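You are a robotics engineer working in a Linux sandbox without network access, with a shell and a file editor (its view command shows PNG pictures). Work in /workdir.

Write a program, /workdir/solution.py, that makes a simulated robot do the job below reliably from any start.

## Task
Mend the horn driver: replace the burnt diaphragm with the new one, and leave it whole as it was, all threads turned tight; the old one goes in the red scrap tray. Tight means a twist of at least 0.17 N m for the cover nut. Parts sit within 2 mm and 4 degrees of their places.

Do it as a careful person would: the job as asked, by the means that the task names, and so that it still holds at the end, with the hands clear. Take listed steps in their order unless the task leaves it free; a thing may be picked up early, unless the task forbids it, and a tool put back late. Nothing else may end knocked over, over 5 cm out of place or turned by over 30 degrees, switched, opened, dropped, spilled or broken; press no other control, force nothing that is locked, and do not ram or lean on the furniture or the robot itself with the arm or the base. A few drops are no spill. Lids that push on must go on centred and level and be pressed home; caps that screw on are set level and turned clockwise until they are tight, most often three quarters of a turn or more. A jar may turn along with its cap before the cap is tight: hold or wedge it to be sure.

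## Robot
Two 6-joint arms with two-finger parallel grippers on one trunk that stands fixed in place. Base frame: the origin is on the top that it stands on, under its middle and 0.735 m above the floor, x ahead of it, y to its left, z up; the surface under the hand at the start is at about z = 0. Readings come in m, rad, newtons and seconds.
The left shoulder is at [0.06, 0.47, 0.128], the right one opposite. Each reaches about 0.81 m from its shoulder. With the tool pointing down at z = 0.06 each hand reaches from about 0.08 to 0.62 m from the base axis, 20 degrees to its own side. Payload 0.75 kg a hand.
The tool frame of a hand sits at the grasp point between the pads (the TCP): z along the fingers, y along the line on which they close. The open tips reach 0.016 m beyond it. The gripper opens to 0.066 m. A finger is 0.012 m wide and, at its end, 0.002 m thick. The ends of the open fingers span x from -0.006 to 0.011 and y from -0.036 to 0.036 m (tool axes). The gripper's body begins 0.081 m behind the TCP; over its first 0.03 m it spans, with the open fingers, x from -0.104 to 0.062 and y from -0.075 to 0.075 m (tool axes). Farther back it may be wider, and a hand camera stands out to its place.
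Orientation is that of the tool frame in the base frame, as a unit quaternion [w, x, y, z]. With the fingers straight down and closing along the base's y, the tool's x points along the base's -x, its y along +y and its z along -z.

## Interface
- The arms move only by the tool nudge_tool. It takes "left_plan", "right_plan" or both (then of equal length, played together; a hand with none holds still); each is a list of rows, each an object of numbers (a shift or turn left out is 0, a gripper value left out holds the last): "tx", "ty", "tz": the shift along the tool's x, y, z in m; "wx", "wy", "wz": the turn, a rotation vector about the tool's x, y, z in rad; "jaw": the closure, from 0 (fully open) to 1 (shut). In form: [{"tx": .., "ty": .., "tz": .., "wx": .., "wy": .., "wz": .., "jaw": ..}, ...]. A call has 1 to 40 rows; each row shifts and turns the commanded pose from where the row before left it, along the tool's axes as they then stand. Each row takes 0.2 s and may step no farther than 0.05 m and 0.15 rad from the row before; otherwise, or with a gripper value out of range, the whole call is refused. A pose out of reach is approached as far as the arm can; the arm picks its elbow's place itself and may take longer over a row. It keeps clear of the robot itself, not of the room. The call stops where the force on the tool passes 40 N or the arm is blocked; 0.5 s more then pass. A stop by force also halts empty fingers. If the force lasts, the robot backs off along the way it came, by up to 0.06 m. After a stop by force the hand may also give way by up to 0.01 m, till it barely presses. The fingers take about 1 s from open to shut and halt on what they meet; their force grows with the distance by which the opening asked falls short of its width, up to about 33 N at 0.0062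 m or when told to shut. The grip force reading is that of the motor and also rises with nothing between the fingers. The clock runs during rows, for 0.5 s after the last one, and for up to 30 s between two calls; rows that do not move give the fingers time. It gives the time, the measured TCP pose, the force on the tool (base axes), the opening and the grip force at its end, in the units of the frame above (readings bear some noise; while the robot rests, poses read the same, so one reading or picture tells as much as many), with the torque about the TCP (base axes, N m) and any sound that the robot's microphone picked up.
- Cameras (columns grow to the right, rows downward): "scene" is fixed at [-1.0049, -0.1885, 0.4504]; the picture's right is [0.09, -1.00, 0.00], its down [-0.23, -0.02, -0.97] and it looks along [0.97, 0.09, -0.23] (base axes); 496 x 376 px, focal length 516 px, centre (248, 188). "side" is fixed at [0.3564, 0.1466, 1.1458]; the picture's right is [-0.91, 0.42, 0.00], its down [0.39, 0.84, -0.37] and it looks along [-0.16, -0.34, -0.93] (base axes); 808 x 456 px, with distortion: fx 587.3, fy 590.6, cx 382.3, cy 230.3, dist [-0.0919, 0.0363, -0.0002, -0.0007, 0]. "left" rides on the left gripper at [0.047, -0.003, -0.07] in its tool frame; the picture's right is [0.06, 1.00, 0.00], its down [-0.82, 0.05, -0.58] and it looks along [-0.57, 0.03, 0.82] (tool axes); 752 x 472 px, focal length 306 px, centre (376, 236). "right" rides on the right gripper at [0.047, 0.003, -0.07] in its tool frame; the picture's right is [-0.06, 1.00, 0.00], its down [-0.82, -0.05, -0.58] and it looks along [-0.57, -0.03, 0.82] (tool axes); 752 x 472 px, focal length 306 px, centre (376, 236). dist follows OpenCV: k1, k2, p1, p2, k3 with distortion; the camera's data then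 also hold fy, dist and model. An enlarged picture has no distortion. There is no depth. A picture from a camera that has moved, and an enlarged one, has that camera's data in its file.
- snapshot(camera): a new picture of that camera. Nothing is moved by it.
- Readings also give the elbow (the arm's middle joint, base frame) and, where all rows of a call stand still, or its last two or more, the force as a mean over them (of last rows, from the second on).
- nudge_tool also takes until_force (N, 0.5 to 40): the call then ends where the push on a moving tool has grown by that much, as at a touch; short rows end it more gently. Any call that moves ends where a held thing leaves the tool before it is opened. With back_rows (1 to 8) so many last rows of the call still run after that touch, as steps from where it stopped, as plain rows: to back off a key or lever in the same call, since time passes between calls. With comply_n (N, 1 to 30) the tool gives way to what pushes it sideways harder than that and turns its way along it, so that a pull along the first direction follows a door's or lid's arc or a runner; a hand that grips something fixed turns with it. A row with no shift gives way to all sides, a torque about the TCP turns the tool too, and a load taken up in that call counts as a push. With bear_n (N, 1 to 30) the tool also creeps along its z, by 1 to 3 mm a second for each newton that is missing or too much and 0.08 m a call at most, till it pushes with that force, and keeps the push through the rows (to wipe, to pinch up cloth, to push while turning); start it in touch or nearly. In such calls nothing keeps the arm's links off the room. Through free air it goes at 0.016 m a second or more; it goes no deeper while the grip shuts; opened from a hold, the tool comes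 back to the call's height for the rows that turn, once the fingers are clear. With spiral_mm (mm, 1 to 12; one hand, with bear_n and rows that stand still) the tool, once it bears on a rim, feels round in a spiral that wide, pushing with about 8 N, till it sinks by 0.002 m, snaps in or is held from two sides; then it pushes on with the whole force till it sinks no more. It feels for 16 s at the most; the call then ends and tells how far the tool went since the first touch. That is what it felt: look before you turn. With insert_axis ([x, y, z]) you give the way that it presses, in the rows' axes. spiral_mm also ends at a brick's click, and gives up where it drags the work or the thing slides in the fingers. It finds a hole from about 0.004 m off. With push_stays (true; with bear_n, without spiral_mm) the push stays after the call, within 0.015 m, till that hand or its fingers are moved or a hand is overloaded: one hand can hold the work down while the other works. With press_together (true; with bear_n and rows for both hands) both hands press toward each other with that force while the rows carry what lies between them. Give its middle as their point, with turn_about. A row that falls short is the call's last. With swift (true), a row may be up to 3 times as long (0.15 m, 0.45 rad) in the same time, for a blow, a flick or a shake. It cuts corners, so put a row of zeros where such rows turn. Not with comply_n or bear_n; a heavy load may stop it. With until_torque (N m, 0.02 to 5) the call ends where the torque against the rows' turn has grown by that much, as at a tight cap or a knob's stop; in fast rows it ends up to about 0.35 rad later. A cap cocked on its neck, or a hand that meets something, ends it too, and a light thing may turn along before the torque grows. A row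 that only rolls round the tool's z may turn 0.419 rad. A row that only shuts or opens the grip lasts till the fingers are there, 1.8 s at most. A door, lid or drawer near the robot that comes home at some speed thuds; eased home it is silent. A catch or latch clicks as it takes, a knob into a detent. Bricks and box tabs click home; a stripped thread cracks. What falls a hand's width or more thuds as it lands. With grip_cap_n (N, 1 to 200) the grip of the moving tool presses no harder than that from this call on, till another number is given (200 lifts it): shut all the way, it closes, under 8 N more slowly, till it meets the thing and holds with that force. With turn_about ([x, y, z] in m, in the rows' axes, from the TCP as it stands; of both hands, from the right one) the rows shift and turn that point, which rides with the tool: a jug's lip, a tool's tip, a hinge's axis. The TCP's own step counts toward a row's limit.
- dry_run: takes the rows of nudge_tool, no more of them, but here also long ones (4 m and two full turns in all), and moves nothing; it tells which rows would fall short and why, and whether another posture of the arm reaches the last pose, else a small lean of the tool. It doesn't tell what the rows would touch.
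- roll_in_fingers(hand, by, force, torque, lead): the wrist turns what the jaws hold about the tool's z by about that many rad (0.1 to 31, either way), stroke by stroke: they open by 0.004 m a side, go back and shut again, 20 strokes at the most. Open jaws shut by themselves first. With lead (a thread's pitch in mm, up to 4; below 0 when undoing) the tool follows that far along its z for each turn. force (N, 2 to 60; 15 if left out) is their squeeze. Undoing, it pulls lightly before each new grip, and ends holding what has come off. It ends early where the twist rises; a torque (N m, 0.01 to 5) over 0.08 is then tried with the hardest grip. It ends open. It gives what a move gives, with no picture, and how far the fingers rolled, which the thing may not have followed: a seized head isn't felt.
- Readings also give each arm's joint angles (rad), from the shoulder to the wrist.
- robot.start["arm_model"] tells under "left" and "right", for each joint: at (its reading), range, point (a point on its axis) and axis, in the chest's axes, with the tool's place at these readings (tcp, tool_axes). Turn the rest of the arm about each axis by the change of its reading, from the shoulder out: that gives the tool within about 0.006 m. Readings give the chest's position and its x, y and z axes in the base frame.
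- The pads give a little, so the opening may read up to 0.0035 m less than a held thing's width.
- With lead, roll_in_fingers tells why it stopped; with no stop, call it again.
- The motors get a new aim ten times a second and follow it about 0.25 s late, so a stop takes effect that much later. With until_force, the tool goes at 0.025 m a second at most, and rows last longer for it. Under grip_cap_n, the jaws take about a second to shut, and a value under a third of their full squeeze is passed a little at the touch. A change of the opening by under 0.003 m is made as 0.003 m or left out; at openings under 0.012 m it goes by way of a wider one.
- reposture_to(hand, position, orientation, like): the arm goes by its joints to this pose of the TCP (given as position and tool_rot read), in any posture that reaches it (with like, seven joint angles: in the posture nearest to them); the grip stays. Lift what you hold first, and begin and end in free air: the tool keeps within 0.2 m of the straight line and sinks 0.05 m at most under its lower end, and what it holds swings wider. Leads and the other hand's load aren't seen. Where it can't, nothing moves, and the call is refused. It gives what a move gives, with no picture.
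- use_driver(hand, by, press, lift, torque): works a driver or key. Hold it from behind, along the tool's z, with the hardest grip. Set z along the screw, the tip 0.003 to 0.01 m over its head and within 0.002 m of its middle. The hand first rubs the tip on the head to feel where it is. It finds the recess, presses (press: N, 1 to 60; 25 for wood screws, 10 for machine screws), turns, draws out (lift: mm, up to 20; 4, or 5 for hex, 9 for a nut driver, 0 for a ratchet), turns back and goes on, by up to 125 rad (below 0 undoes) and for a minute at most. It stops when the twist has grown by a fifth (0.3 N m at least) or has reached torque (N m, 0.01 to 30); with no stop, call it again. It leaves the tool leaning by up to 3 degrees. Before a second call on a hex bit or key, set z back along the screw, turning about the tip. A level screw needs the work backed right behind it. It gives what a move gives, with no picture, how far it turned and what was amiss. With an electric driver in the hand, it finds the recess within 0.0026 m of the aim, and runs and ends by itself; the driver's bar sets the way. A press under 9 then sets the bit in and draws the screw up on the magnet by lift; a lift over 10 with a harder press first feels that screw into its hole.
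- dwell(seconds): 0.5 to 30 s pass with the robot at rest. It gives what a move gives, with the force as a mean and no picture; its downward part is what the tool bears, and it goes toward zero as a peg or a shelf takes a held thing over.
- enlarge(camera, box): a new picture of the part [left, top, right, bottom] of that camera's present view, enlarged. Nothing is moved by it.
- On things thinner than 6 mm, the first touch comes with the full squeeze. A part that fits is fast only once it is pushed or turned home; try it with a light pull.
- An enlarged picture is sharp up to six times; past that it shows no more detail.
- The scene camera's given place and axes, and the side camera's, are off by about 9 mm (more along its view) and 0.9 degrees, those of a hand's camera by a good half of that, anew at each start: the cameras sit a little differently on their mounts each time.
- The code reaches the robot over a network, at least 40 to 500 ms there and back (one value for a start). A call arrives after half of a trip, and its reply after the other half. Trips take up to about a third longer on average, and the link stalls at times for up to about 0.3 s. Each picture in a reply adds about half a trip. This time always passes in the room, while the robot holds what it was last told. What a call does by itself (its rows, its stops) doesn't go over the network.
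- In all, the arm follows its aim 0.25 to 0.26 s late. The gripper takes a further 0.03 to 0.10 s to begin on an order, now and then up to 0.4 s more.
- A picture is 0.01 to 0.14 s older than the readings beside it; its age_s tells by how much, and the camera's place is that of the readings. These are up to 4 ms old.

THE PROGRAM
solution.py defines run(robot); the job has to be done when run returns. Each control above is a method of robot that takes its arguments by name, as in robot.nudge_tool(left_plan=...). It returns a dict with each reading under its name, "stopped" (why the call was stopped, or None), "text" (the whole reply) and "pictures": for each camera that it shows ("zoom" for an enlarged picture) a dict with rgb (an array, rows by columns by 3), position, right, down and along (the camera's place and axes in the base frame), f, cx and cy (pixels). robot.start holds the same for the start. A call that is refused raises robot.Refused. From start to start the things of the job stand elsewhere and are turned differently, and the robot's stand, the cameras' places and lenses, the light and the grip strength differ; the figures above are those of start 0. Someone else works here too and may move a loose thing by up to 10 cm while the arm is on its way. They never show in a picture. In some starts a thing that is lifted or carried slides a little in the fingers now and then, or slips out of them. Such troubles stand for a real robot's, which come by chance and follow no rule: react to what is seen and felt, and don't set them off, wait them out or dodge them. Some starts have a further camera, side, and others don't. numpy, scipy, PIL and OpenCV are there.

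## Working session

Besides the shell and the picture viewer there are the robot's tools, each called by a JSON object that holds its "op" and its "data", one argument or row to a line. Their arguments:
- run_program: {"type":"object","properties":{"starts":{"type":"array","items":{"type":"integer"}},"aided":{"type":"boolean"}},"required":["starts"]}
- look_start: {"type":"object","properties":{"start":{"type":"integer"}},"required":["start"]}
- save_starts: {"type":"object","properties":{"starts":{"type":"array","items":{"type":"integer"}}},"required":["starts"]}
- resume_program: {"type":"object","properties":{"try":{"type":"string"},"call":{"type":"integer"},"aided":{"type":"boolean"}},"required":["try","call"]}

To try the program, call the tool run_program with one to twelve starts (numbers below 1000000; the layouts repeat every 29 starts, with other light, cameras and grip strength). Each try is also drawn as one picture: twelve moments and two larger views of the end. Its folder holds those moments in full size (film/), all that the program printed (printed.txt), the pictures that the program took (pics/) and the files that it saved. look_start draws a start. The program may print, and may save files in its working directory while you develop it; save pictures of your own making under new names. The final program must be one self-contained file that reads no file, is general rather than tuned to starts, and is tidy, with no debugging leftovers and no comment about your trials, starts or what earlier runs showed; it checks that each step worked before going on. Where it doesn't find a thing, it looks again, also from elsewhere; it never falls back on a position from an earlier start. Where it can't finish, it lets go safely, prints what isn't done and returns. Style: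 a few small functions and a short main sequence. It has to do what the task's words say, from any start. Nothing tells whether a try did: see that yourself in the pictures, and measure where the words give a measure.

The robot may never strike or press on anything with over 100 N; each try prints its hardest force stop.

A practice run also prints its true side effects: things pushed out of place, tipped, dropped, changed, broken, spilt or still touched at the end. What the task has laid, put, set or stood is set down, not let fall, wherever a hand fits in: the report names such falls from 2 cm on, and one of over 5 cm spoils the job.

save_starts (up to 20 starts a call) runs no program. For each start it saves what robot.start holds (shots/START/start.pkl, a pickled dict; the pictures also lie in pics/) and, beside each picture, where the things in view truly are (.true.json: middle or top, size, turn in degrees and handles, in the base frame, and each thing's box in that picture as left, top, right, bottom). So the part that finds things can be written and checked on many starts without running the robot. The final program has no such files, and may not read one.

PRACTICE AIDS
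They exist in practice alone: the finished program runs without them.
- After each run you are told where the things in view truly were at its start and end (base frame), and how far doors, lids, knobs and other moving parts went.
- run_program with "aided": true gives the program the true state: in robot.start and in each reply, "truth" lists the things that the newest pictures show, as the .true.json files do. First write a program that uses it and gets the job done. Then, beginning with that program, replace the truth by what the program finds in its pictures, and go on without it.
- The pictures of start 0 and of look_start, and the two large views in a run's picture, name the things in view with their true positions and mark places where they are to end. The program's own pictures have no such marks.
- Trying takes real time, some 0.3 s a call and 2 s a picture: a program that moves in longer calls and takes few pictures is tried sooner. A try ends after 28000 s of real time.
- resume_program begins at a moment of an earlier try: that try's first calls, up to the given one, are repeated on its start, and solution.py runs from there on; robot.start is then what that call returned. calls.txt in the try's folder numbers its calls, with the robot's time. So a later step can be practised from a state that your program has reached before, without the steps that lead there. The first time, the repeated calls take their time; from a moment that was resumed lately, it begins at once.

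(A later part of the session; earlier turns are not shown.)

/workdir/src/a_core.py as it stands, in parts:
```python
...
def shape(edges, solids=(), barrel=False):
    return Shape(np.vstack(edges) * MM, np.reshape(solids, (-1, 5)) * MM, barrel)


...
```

{"op": "run_program", "data": {
  "starts": [1012,1013,1014,1015,1016,1017,1018,1019,1020,1021,1022,1023]
}}

```text
start 1012: the program ran to its end; ended at 1066 s after 597 calls; force stops 0; side effects: none; picture: runs/037_start1012/film.png
truly, at the start (base frame, m): new diaphragm middle [0.357, -0.153, 0.011], turned 130.0 degrees; back cover middle [0.216, -0.145, 0.073], turned -45.0 degrees; cover nut middle [0.185, -0.114, 0.072], turned -45.0 degrees; cover nut middle [0.247, -0.176, 0.072], turned -45.0 degrees; red scrap tray top [0.364, -0.308, 0.004], turned -45.0 degrees; red scrap tray middle [0.364, -0.308, 0.015], turned -45.0 degrees
truly, at the end (base frame, m): new diaphragm middle [0.216, -0.145, 0.064], turned -108.0 degrees; back cover middle [0.216, -0.146, 0.073], turned -45.0 degrees; cover nut middle [0.185, -0.114, 0.072], turned -173.0 degrees; cover nut middle [0.247, -0.176, 0.072], turned 163.0 degrees; burnt diaphragm middle [0.366, -0.306, 0.015], turned -135.0 degrees; red scrap tray top [0.364, -0.307, 0.004], turned -45.0 degrees; red scrap tray middle [0.364, -0.307, 0.015], turned -45.0 degrees; leaflet middle [0.4, 0.039, 0.133], turned -47.0 degrees
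The driver is mended.

start 1013: the program ran to its end; ended at 1038 s after 609 calls; force stops 0; side effects: none; picture: runs/037_start1013/film.png
truly, at the start (base frame, m): new diaphragm middle [0.078, -0.175, 0.011], turned -63.0 degrees; back cover middle [0.216, -0.145, 0.073], turned -45.0 degrees; cover nut middle [0.185, -0.114, 0.072], turned -45.0 degrees; cover nut middle [0.247, -0.176, 0.072], turned -45.0 degrees; red scrap tray top [0.364, -0.308, 0.004], turned -45.0 degrees; red scrap tray middle [0.364, -0.308, 0.015], turned -45.0 degrees; leaflet middle [0.323, 0.056, 0.133], turned -61.0 degrees
truly, at the end (base frame, m): new diaphragm middle [0.216, -0.145, 0.064], turned -157.0 degrees; back cover middle [0.215, -0.146, 0.073], turned -45.0 degrees; cover nut middle [0.185, -0.114, 0.072], turned 9.0 degrees; cover nut middle [0.247, -0.176, 0.072], turned -170.0 degrees; burnt diaphragm middle [0.365, -0.305, 0.015], turned -135.0 degrees; red scrap tray top [0.364, -0.308, 0.004], turned -45.0 degrees; red scrap tray middle [0.364, -0.308, 0.015], turned -45.0 degrees; leaflet middle [0.323, 0.056, 0.133], turned -61.0 degrees
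The driver is mended.

start 1014: the program ran to its end; ended at 1004 s after 652 calls; force stops 0; side effects: none; picture: runs/037_start1014/film.png
truly, at the start (base frame, m): new diaphragm middle [0.071, -0.238, 0.011], turned -2.0 degrees; back cover middle [0.145, -0.074, 0.073], turned -45.0 degrees; cover nut middle [0.114, -0.043, 0.072], turned -45.0 degrees; cover nut middle [0.176, -0.105, 0.072], turned -45.0 degrees; red scrap tray top [0.293, -0.237, 0.004], turned -45.0 degrees; red scrap tray middle [0.293, -0.237, 0.015], turned -45.0 degrees
truly, at the end (base frame, m): new diaphragm middle [0.145, -0.074, 0.064], turned -92.0 degrees; back cover middle [0.145, -0.074, 0.073], turned -45.0 degrees; cover nut middle [0.114, -0.043, 0.072], turned -17.0 degrees; cover nut middle [0.176, -0.105, 0.072], turned 163.0 degrees; burnt diaphragm middle [0.293, -0.235, 0.015], turned -135.0 degrees; red scrap tray top [0.294, -0.237, 0.004], turned -45.0 degrees; red scrap tray middle [0.294, -0.237, 0.015], turned -45.0 degrees; leaflet middle [0.399, 0.01, 0.133], turned -44.0 degrees
The driver is mended.

start 1015: the program ran to its end; ended at 1144 s after 656 calls; force stops 0; side effects: none; picture: runs/037_start1015/film.png
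truly, at the start (base frame, m): new diaphragm middle [0.043, -0.093, 0.011], turned -90.0 degrees; back cover middle [0.216, -0.145, 0.073], turned -45.0 degrees; cover nut middle [0.185, -0.114, 0.072], turned -45.0 degrees; cover nut middle [0.247, -0.176, 0.072], turned -45.0 degrees; red scrap tray top [0.364, -0.308, 0.004], turned -45.0 degrees; red scrap tray middle [0.364, -0.308, 0.015], turned -45.0 degrees
truly, at the end (base frame, m): new diaphragm middle [0.216, -0.144, 0.064], turned -68.0 degrees; back cover middle [0.215, -0.145, 0.073], turned -45.0 degrees; cover nut middle [0.185, -0.114, 0.072], turned 34.0 degrees; cover nut middle [0.247, -0.176, 0.072], turned -171.0 degrees; burnt diaphragm middle [0.364, -0.307, 0.015], turned -135.0 degrees; red scrap tray top [0.364, -0.307, 0.004], turned -45.0 degrees; leaflet middle [0.405, 0.004, 0.133], turned -39.0 degrees; red scrap tray middle [0.364, -0.307, 0.015], turned -45.0 degrees
the new diaphragm sits askew in the fingers
The driver is mended.

start 1016: the program ran to its end; ended at 1112 s after 585 calls; force stops 0; side effects: none; picture: runs/037_start1016/film.png
truly, at the start (base frame, m): new diaphragm middle [0.077, -0.173, 0.011], turned 44.0 degrees; back cover middle [0.216, -0.145, 0.073], turned -45.0 degrees; cover nut middle [0.185, -0.114, 0.072], turned -45.0 degrees; cover nut middle [0.247, -0.176, 0.072], turned -45.0 degrees; red scrap tray top [0.364, -0.308, 0.004], turned -45.0 degrees; red scrap tray middle [0.364, -0.308, 0.015], turned -45.0 degrees; leaflet middle [0.411, -0.016, 0.133], turned -53.0 degrees
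truly, at the end (base frame, m): new diaphragm middle [0.215, -0.146, 0.064], turned -47.0 degrees; back cover middle [0.216, -0.145, 0.073], turned -45.0 degrees; cover nut middle [0.185, -0.114, 0.072], turned 10.0 degrees; cover nut middle [0.247, -0.176, 0.072], turned -147.0 degrees; burnt diaphragm middle [0.364, -0.308, 0.015], turned -135.0 degrees; red scrap tray top [0.364, -0.308, 0.004], turned -45.0 degrees; leaflet middle [0.411, -0.016, 0.133], turned -53.0 degrees; red scrap tray middle [0.364, -0.308, 0.015], turned -45.0 degrees
The driver is mended.

start 1017: the program ran to its end; ended at 1099 s after 629 calls; force stops 0; side effects: none; picture: runs/037_start1017/film.png
truly, at the start (base frame, m): new diaphragm middle [0.096, -0.213, 0.011], turned 26.0 degrees; back cover middle [0.145, -0.074, 0.073], turned -45.0 degrees; cover nut middle [0.114, -0.043, 0.072], turned -45.0 degrees; cover nut middle [0.176, -0.105, 0.072], turned -45.0 degrees; red scrap tray top [0.293, -0.237, 0.004], turned -45.0 degrees; red scrap tray middle [0.293, -0.237, 0.015], turned -45.0 degrees; leaflet middle [0.363, 0.055, 0.133], turned -49.0 degrees
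truly, at the end (base frame, m): new diaphragm middle [0.145, -0.074, 0.064], turned -56.0 degrees; back cover middle [0.145, -0.073, 0.073], turned -45.0 degrees; cover nut middle [0.114, -0.043, 0.072], turned 12.0 degrees; cover nut middle [0.176, -0.105, 0.072], turned -167.0 degrees; burnt diaphragm middle [0.291, -0.243, 0.015], turned -136.0 degrees; red scrap tray top [0.293, -0.238, 0.004], turned -45.0 degrees; red scrap tray middle [0.293, -0.238, 0.015], turned -45.0 degrees; leaflet middle [0.363, 0.055, 0.133], turned -49.0 degrees
The driver is mended.

start 1018: the program ran to its end; ended at 1006 s after 605 calls; force stops 0; side effects: none; picture: runs/037_start1018/film.png
truly, at the start (base frame, m): new diaphragm middle [0.054, -0.098, 0.011], turned 47.0 degrees; back cover middle [0.216, -0.145, 0.073], turned -45.0 degrees; cover nut middle [0.185, -0.114, 0.072], turned -45.0 degrees; cover nut middle [0.247, -0.176, 0.072], turned -45.0 degrees; red scrap tray top [0.364, -0.308, 0.004], turned -45.0 degrees; red scrap tray middle [0.364, -0.308, 0.015], turned -45.0 degrees
truly, at the end (base frame, m): new diaphragm middle [0.216, -0.145, 0.064], turned 64.0 degrees; back cover middle [0.215, -0.146, 0.073], turned -45.0 degrees; cover nut middle [0.185, -0.114, 0.072], turned 14.0 degrees; cover nut middle [0.247, -0.176, 0.072], turned -138.0 degrees; burnt diaphragm middle [0.362, -0.31, 0.015], turned -136.0 degrees; red scrap tray top [0.364, -0.308, 0.004], turned -45.0 degrees; leaflet middle [0.406, 0.0, 0.133], turned -46.0 degrees; red scrap tray middle [0.364, -0.308, 0.015], turned -45.0 degrees
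The driver is mended.

start 1019: the program ran to its end; ended at 1095 s after 612 calls; force stops 0; side effects: none; picture: runs/037_start1019/film.png
truly, at the start (base frame, m): new diaphragm middle [0.02, -0.187, 0.011], turned -57.0 degrees; back cover middle [0.145, -0.074, 0.073], turned -45.0 degrees; cover nut middle [0.114, -0.043, 0.072], turned -45.0 degrees; cover nut middle [0.176, -0.105, 0.072], turned -45.0 degrees; red scrap tray top [0.293, -0.237, 0.004], turned -45.0 degrees; red scrap tray middle [0.293, -0.237, 0.015], turned -45.0 degrees; leaflet middle [0.29, 0.098, 0.133], turned -52.0 degrees
truly, at the end (base frame, m): new diaphragm middle [0.145, -0.074, 0.064], turned -146.0 degrees; back cover middle [0.145, -0.074, 0.073], turned -45.0 degrees; cover nut middle [0.114, -0.043, 0.072], turned 36.0 degrees; cover nut middle [0.176, -0.105, 0.072], turned -171.0 degrees; burnt diaphragm middle [0.287, -0.241, 0.015], turned -136.0 degrees; red scrap tray top [0.294, -0.237, 0.004], turned -45.0 degrees; leaflet middle [0.29, 0.098, 0.133], turned -52.0 degrees; red scrap tray middle [0.294, -0.237, 0.015], turned -45.0 degrees
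The driver is mended.

start 1020: the program ran to its end; ended at 996 s after 636 calls; force stops 0; side effects: none; picture: runs/037_start1020/film.png
truly, at the start (base frame, m): new diaphragm middle [0.069, -0.08, 0.011], turned 102.0 degrees; back cover middle [0.216, -0.145, 0.073], turned -45.0 degrees; cover nut middle [0.185, -0.114, 0.072], turned -45.0 degrees; cover nut middle [0.247, -0.176, 0.072], turned -45.0 degrees; red scrap tray top [0.364, -0.308, 0.004], turned -45.0 degrees; red scrap tray middle [0.364, -0.308, 0.015], turned -45.0 degrees
truly, at the end (base frame, m): new diaphragm middle [0.216, -0.145, 0.064], turned 88.0 degrees; back cover middle [0.216, -0.145, 0.073], turned -45.0 degrees; cover nut middle [0.185, -0.114, 0.072], turned 9.0 degrees; cover nut middle [0.247, -0.176, 0.072], turned -109.0 degrees; burnt diaphragm middle [0.366, -0.306, 0.015], turned -134.0 degrees; red scrap tray top [0.364, -0.308, 0.004], turned -45.0 degrees; red scrap tray middle [0.364, -0.308, 0.015], turned -45.0 degrees; leaflet middle [0.424, 0.007, 0.133], turned -47.0 degrees
The driver is mended.

start 1021: the program ran to its end; ended at 1009 s after 639 calls; force stops 0; side effects: none; picture: runs/037_start1021/film.png
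truly, at the start (base frame, m): new diaphragm middle [0.071, -0.105, 0.011], turned 69.0 degrees; back cover middle [0.216, -0.145, 0.073], turned -45.0 degrees; cover nut middle [0.185, -0.114, 0.072], turned -45.0 degrees; cover nut middle [0.247, -0.176, 0.072], turned -45.0 degrees; red scrap tray top [0.364, -0.308, 0.004], turned -45.0 degrees; red scrap tray middle [0.364, -0.308, 0.015], turned -45.0 degrees
truly, at the end (base frame, m): new diaphragm middle [0.216, -0.145, 0.064], turned 60.0 degrees; back cover middle [0.215, -0.145, 0.073], turned -45.0 degrees; cover nut middle [0.185, -0.114, 0.072], turned 14.0 degrees; cover nut middle [0.247, -0.176, 0.072], turned 126.0 degrees; burnt diaphragm middle [0.366, -0.307, 0.015], turned -135.0 degrees; red scrap tray top [0.364, -0.307, 0.004], turned -45.0 degrees; leaflet middle [0.439, -0.043, 0.133], turned -35.0 degrees; red scrap tray middle [0.364, -0.307, 0.015], turned -45.0 degrees
The driver is mended.

start 1022: the program ran to its end; ended at 1208 s after 814 calls; force stops 0; side effects: none; picture: runs/037_start1022/film.png
truly, at the start (base frame, m): new diaphragm middle [0.018, -0.1, 0.011], turned -148.0 degrees; back cover middle [0.145, -0.074, 0.073], turned -45.0 degrees; cover nut middle [0.114, -0.043, 0.072], turned -45.0 degrees; cover nut middle [0.176, -0.105, 0.072], turned -45.0 degrees; red scrap tray top [0.293, -0.237, 0.004], turned -45.0 degrees; red scrap tray middle [0.293, -0.237, 0.015], turned -45.0 degrees
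truly, at the end (base frame, m): new diaphragm middle [0.145, -0.074, 0.064], turned -151.0 degrees; back cover middle [0.145, -0.073, 0.073], turned -45.0 degrees; cover nut middle [0.114, -0.043, 0.072], turned 102.0 degrees; cover nut middle [0.176, -0.105, 0.072], turned -109.0 degrees; burnt diaphragm middle [0.294, -0.232, 0.015], turned -134.0 degrees; red scrap tray top [0.294, -0.237, 0.004], turned -45.0 degrees; leaflet middle [0.377, -0.011, 0.133], turned -54.0 degrees; red scrap tray middle [0.294, -0.237, 0.015], turned -45.0 degrees
the new diaphragm sits askew in the fingers
the part slipped out
the first nut sits askew in the fingers
the first nut did not stay as it was put
The driver is mended.

start 1023: the program ran to its end; ended at 1206 s after 655 calls; force stops 0; side effects: none; picture: runs/037_start1023/film.png
truly, at the start (base frame, m): new diaphragm middle [0.118, -0.027, 0.011], turned -136.0 degrees; back cover middle [0.216, -0.145, 0.073], turned -45.0 degrees; cover nut middle [0.185, -0.114, 0.072], turned -45.0 degrees; cover nut middle [0.247, -0.176, 0.072], turned -45.0 degrees; red scrap tray top [0.364, -0.308, 0.004], turned -45.0 degrees; red scrap tray middle [0.364, -0.308, 0.015], turned -45.0 degrees
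truly, at the end (base frame, m): new diaphragm middle [0.216, -0.145, 0.064], turned 170.0 degrees; back cover middle [0.216, -0.145, 0.073], turned -45.0 degrees; cover nut middle [0.185, -0.114, 0.072], turned -15.0 degrees; cover nut middle [0.247, -0.176, 0.072], turned -171.0 degrees; burnt diaphragm middle [0.365, -0.303, 0.015], turned -134.0 degrees; red scrap tray top [0.364, -0.307, 0.004], turned -45.0 degrees; red scrap tray middle [0.364, -0.307, 0.015], turned -45.0 degrees; leaflet middle [0.356, 0.068, 0.133], turned -49.0 degrees
The driver is mended.
```

```bash
cd /workdir && cmp solution.py old/final_v2.py && echo same && ls runs/037_start1022 && ls runs/037_start1022/film && tail -5 runs/037_start1022/calls.txt | cut -c1-400 && cat /tmp/pl.py /tmp/ps.py
```

```text
same
calls.txt
film
film.png
pics
printed.txt
solution.py
00_0s.png
01_39s.png
02_75s.png
03_146s.png
04_191s.png
05_276s.png
06_380s.png
07_526s.png
08_647s.png
09_891s.png
10_1043s.png
11_1208s.png
810 1202.5 s nudge_tool
811 1203.5 s nudge_tool
812 1203.6 s snapshot
813 1205.9 s nudge_tool
814 1207.5 s nudge_tool
import sys,glob,json,numpy as np
out=[]
for f in sorted(glob.glob(f'runs/{sys.argv[1]}/pics/*_right.json')):
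    d=json.load(open(f)); R=np.c_[d['right'],d['down'],d['along']]
    z=R@np.array([0,-0.58,0.82]); x=R@np.array([-0.06,-0.82,-0.57]); p=np.array(d['position'])+0.07*z-0.047*x
    k=int(f.split('/')[-1][:3])
    if int(sys.argv[2])<=k<=int(sys.argv[3]): out.append(f"{k}:{','.join(str(int(v)) for v in p*1e3)}")
print(' '.join(out))
import sys,glob,cv2,numpy as np,json
cols=int(sys.argv[1]); ims=[]
for a in sys.argv[2:]:
    run,ks=a.split(':')
    for k in ks.split(','):
        f=sorted(glob.glob(f'runs/{run}/pics/{int(k):03d}_*.png'))[0]; im=cv2.imread(f); im=(255*(im/255.)**.8).astype(np.uint8); p=json.load(open(f[:-3]+'json'))['position']
        im=cv2.resize(im,(752,472)); cv2.putText(im,f'{k} {(np.array(p)*1e3).round().astype(int)}',(5,30),0,1,(0,255,255),2); ims.append(im)
s=min(1,2.0/cols); ims=[cv2.resize(i,None,fx=s,fy=s,interpolation=cv2.INTER_AREA) for i in ims]; h,w=ims[0].shape[:2]
o=np.zeros((h*-(-len(ims)//cols),w*cols,3),np.uint8)
for k,i in enumerate(ims): o[k//cols*h:k//cols*h+h,k%cols*w:k%cols*w+w]=i
cv2.imwrite('v/a.png',o)
```

View /workdir/runs/037_start1022/film.png

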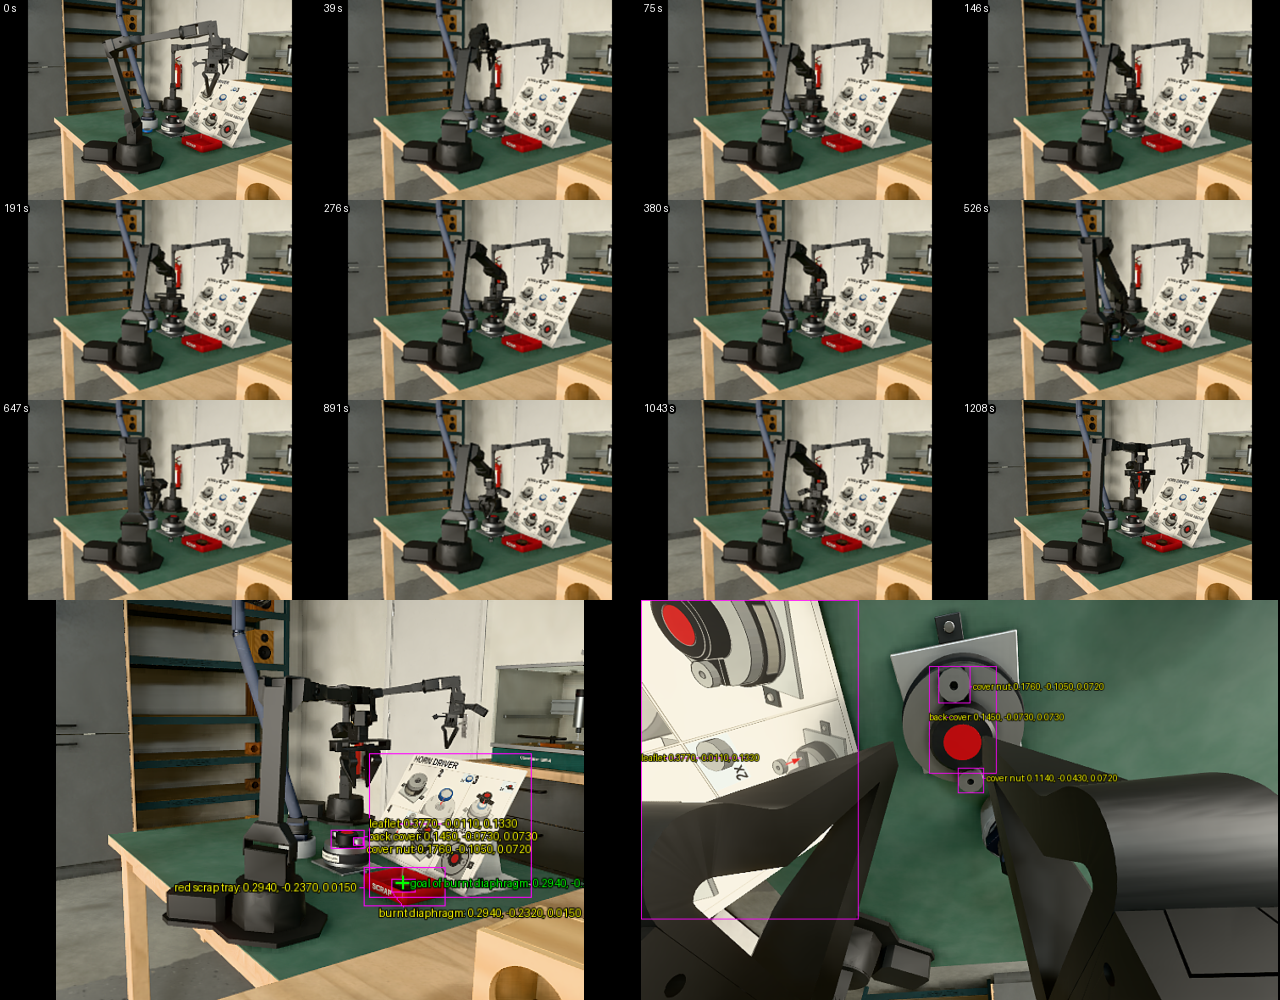

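```bash
cd /workdir && python3 - <<'E'
import cv2,glob,numpy as np
ims=[]
for d in sorted(glob.glob('runs/037_start*')):
    im=cv2.imread(d+'/film.png'); h,w=im.shape[:2]
    im=cv2.resize(im[600:],(768,240),interpolation=cv2.INTER_AREA); cv2.putText(im,d[-4:],(5,25),0,.9,(0,255,255),2); ims.append(im)
cv2.imwrite('v/a.png',np.vstack([np.hstack(ims[i:i+2]) for i in range(0,12,2)]))
E
cat runs/037_start1022/printed.txt; python3 /tmp/pl.py 037_start1022 0 999 | fold -w 220; echo; python3 /tmp/pl.py 037_start1015 0 999 | fold -w 220
```

```text
the new diaphragm sits askew in the fingers
the part slipped out
the first nut sits askew in the fingers
the first nut did not stay as it was put
The driver is mended.
0:319,-476,283 6:129,-197,308 8:129,-197,309 13:113,-260,313 16:144,-109,315 20:131,-149,314 26:198,-129,314 32:212,-54,312 38:90,-33,314 42:76,-106,317 48:114,-47,139 51:113,-44,105 56:112,-46,89 63:115,-47,91 66:115,-4
7,91 69:116,-47,92 72:115,-48,92 75:116,-48,93 79:115,-46,96 85:115,-47,95 88:115,-46,95 91:115,-47,96 94:115,-45,97 97:115,-46,98 106:114,-42,117 116:34,-171,53 122:33,-174,54 131:172,-115,143 133:173,-111,108 135:173,-
112,91 141:170,-110,92 147:171,-110,91 150:171,-110,92 152:171,-110,93 155:172,-109,94 161:171,-109,95 164:171,-109,96 166:171,-109,97 173:171,-108,96 179:170,-109,99 184:171,-109,99 193:170,-113,118 201:150,-217,56 207:
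147,-221,58 214:141,-81,130 216:140,-81,105 221:141,-81,90 224:140,-80,109 234:-69,-184,61 240:-67,-188,59 250:141,-80,119 252:141,-78,102 257:142,-80,82 262:141,-81,101 271:286,-242,99 274:290,-232,63 279:286,-234,62 28
9:21,-104,67 291:21,-106,47 296:22,-104,30 301:22,-103,48 312:86,-217,60 315:86,-214,29 319:90,-231,56 325:84,-213,67 327:82,-215,43 331:82,-215,30 338:82,-217,47 344:146,-74,106 346:145,-77,95 349:145,-77,95 351:145,-77
,95 353:145,-77,95 355:145,-77,95 357:145,-77,95 359:144,-78,91 361:145,-79,91 363:146,-77,91 365:146,-77,86 367:145,-77,83 370:146,-77,104 378:-66,-178,67 380:-65,-181,45 386:-65,-179,29 389:-64,-178,51 395:143,-76,121 
397:144,-77,109 399:144,-79,109 401:145,-78,110 403:145,-76,108 405:145,-77,108 407:145,-78,108 409:145,-78,108 411:145,-76,102 413:146,-76,98 415:146,-76,93 417:146,-76,91 421:146,-75,110 429:33,-168,63 431:34,-169,42 4
35:34,-170,23 440:35,-169,43 445:34,-168,128 448:36,-168,150 460:33,-218,50 472:-13,-221,57 474:3,-227,32 480:12,-220,17 484:12,-218,39 498:-5,-217,50 501:12,-221,26 505:43,-224,48 507:43,-224,48 511:191,-243,147 520:8,-
224,63 526:8,-233,63 528:9,-234,41 532:8,-233,23 537:9,-231,42 544:116,-41,111 546:113,-46,102 548:112,-45,101 550:112,-45,101 552:112,-45,101 554:112,-45,101 556:113,-45,101 558:113,-46,101 560:114,-44,98 562:114,-44,98
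 564:114,-45,98 566:114,-45,98 568:114,-45,98 570:114,-45,98 572:113,-45,96 575:115,-47,95 579:113,-45,95 582:113,-44,95 584:112,-45,93 586:112,-44,93 589:112,-45,91 591:112,-44,91 593:113,-44,89 599:112,-45,90 620:114,-
47,91 639:115,-47,91 659:114,-46,92 680:115,-48,90 704:115,-48,90 712:155,-216,64 714:155,-216,39 719:155,-215,22 722:154,-216,42 729:174,-115,110 732:175,-113,105 734:175,-112,100 736:175,-112,97 739:172,-111,96 745:173
,-113,95 748:173,-112,94 750:173,-112,93 752:173,-112,91 754:173,-112,90 759:172,-113,92 762:172,-113,92 764:173,-112,92 782:171,-111,89 802:171,-112,90 822:171,-111,91 840:171,-109,90 863:172,-112,90

0:338,-475,316 5:128,-196,310 7:128,-196,310 11:136,-315,312 14:207,-174,311 18:185,-211,310 25:255,-204,311 30:288,-138,312 36:175,-85,310 41:144,-149,311 47:182,-112,137 50:183,-112,99 52:183,-113,85 58:186,-115,85 66:
186,-115,89 69:186,-115,90 77:185,-115,90 80:186,-115,91 83:186,-115,93 89:186,-114,92 96:186,-116,90 99:186,-117,90 106:186,-116,91 109:186,-116,92 114:184,-115,113 123:145,-26,53 128:143,-31,48 135:244,-182,134 137:245
,-180,100 140:245,-181,86 146:242,-179,88 148:241,-179,90 153:243,-180,89 156:243,-179,90 158:243,-179,92 165:242,-178,91 168:243,-179,91 170:242,-178,92 173:242,-179,93 175:243,-179,94 178:244,-179,95 187:246,-178,117 1
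95:218,-287,52 201:214,-290,52 208:213,-149,127 210:213,-148,103 215:213,-150,85 220:212,-149,106 228:-8,-198,54 234:-7,-204,58 243:211,-149,116 245:213,-147,95 250:213,-150,78 254:213,-149,99 263:361,-308,97 266:361,-30
7,61 271:359,-306,63 283:49,-102,64 285:47,-101,41 290:48,-97,27 296:47,-96,44 309:71,-144,56 312:71,-142,25 315:70,-163,45 324:68,-137,65 326:68,-140,46 328:69,-139,26 333:69,-141,45 339:216,-144,102 341:218,-144,94 343
:217,-146,88 345:217,-145,83 347:217,-145,79 350:218,-143,102 358:-6,-189,63 361:-5,-191,42 366:-5,-190,25 369:-4,-190,45 375:217,-145,113 377:216,-145,104 379:216,-145,104 381:216,-146,104 383:216,-147,100 385:217,-147,
96 387:217,-147,93 389:217,-146,89 392:217,-145,88 394:216,-145,86 397:218,-145,109 405:147,-25,59 407:145,-25,37 412:145,-27,20 415:144,-29,36 420:184,-112,114 423:183,-113,103 425:182,-114,98 427:183,-114,98 429:183,-1
13,94 431:182,-114,92 434:185,-115,91 438:184,-113,92 441:184,-113,92 443:184,-113,92 445:185,-113,92 451:183,-114,90 453:184,-113,90 455:184,-113,90 457:183,-113,90 464:184,-115,87 482:186,-116,86 503:186,-114,85 521:18
6,-116,87 552:186,-117,87 567:187,-113,87 575:221,-283,59 577:218,-281,38 582:221,-281,21 586:218,-282,38 593:246,-184,110 595:246,-180,101 597:246,-181,96 599:246,-181,92 602:243,-180,91 608:245,-180,94 612:245,-180,90 
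614:246,-181,88 617:245,-180,91 619:246,-180,91 621:245,-180,90 627:244,-181,89 629:244,-181,89 634:245,-181,87 652:242,-179,86 671:243,-179,87 695:242,-179,87 706:244,-180,87
```

View /workdir/v/a.png

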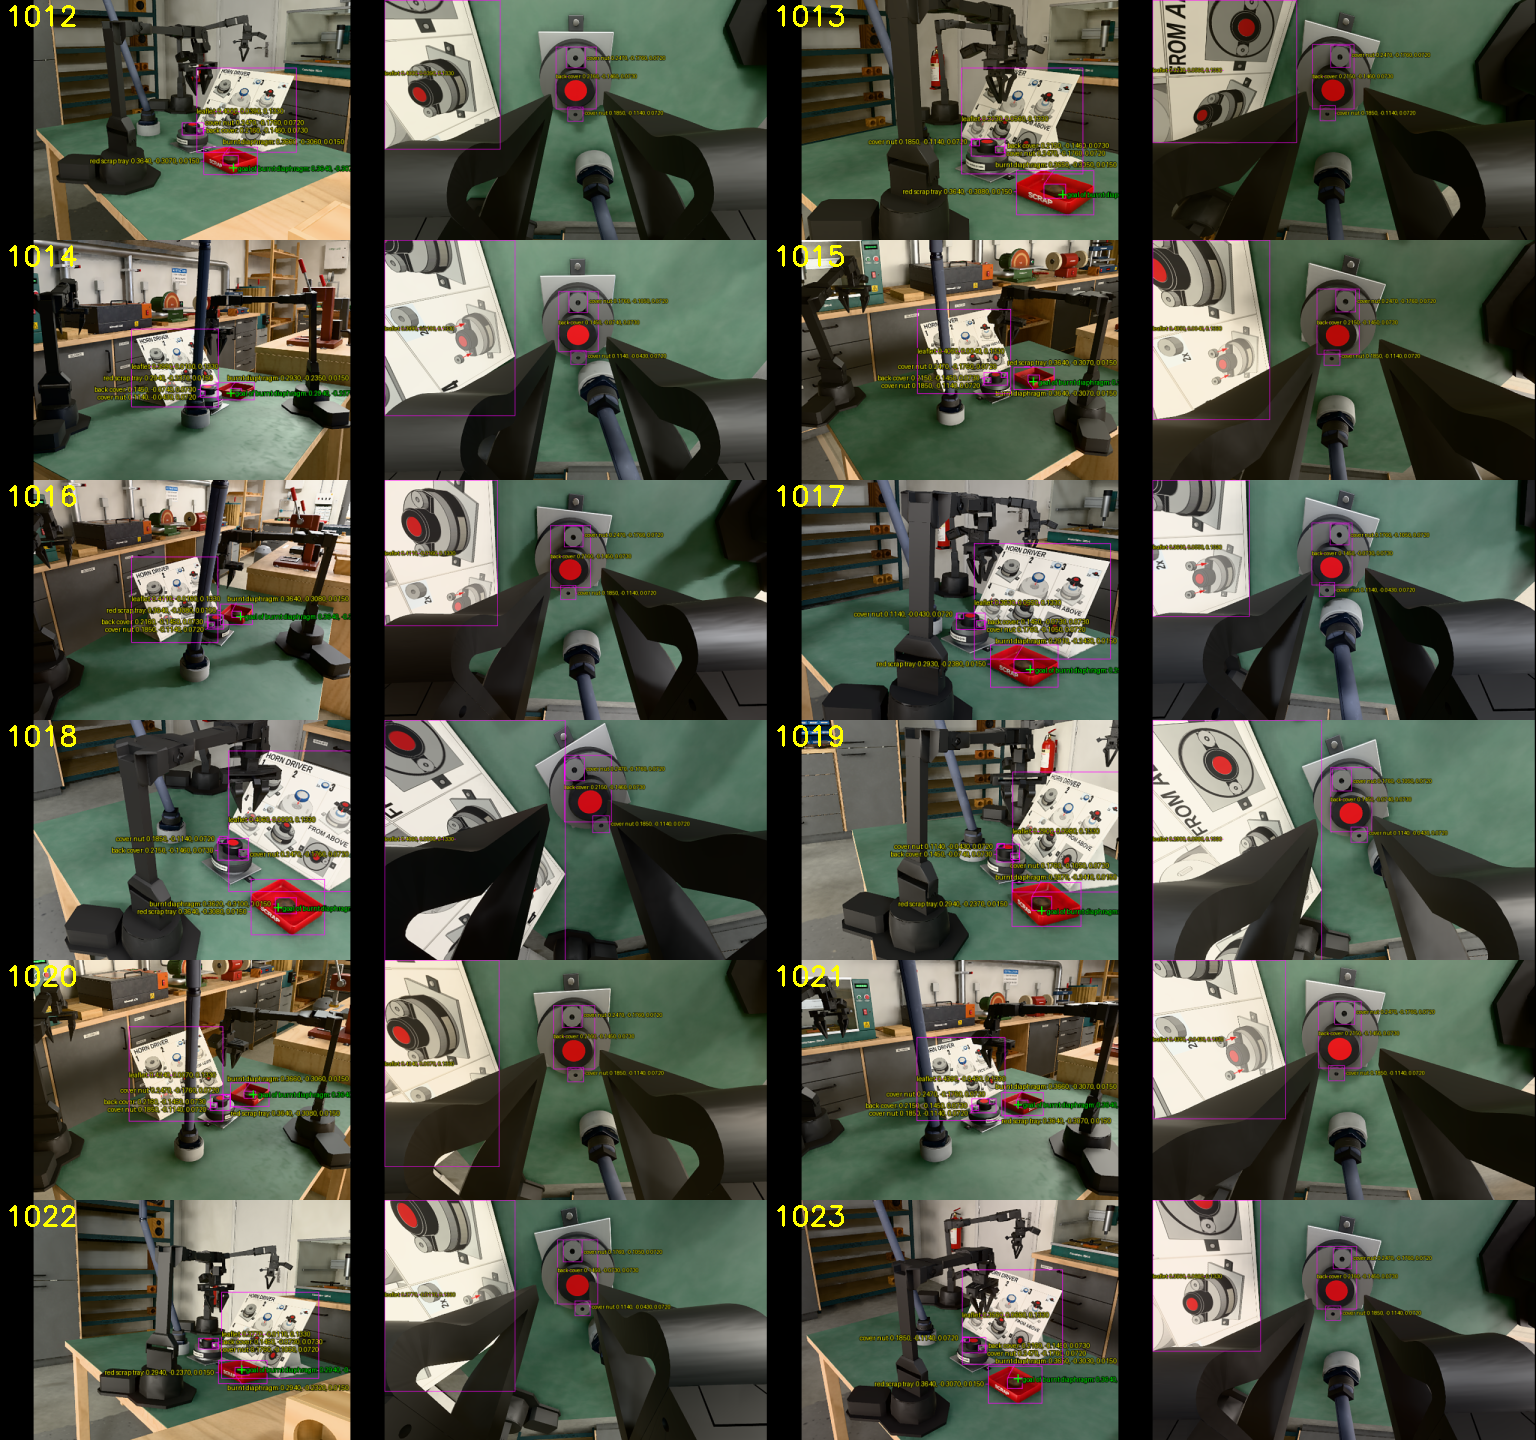

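```bash
cd /workdir && python3 /tmp/ps.py 4 037_start1015:290,296,312,315 037_start1022:296,301,315,319,435,440,445,448,480,484,501,507
```

```text
(no output)
```

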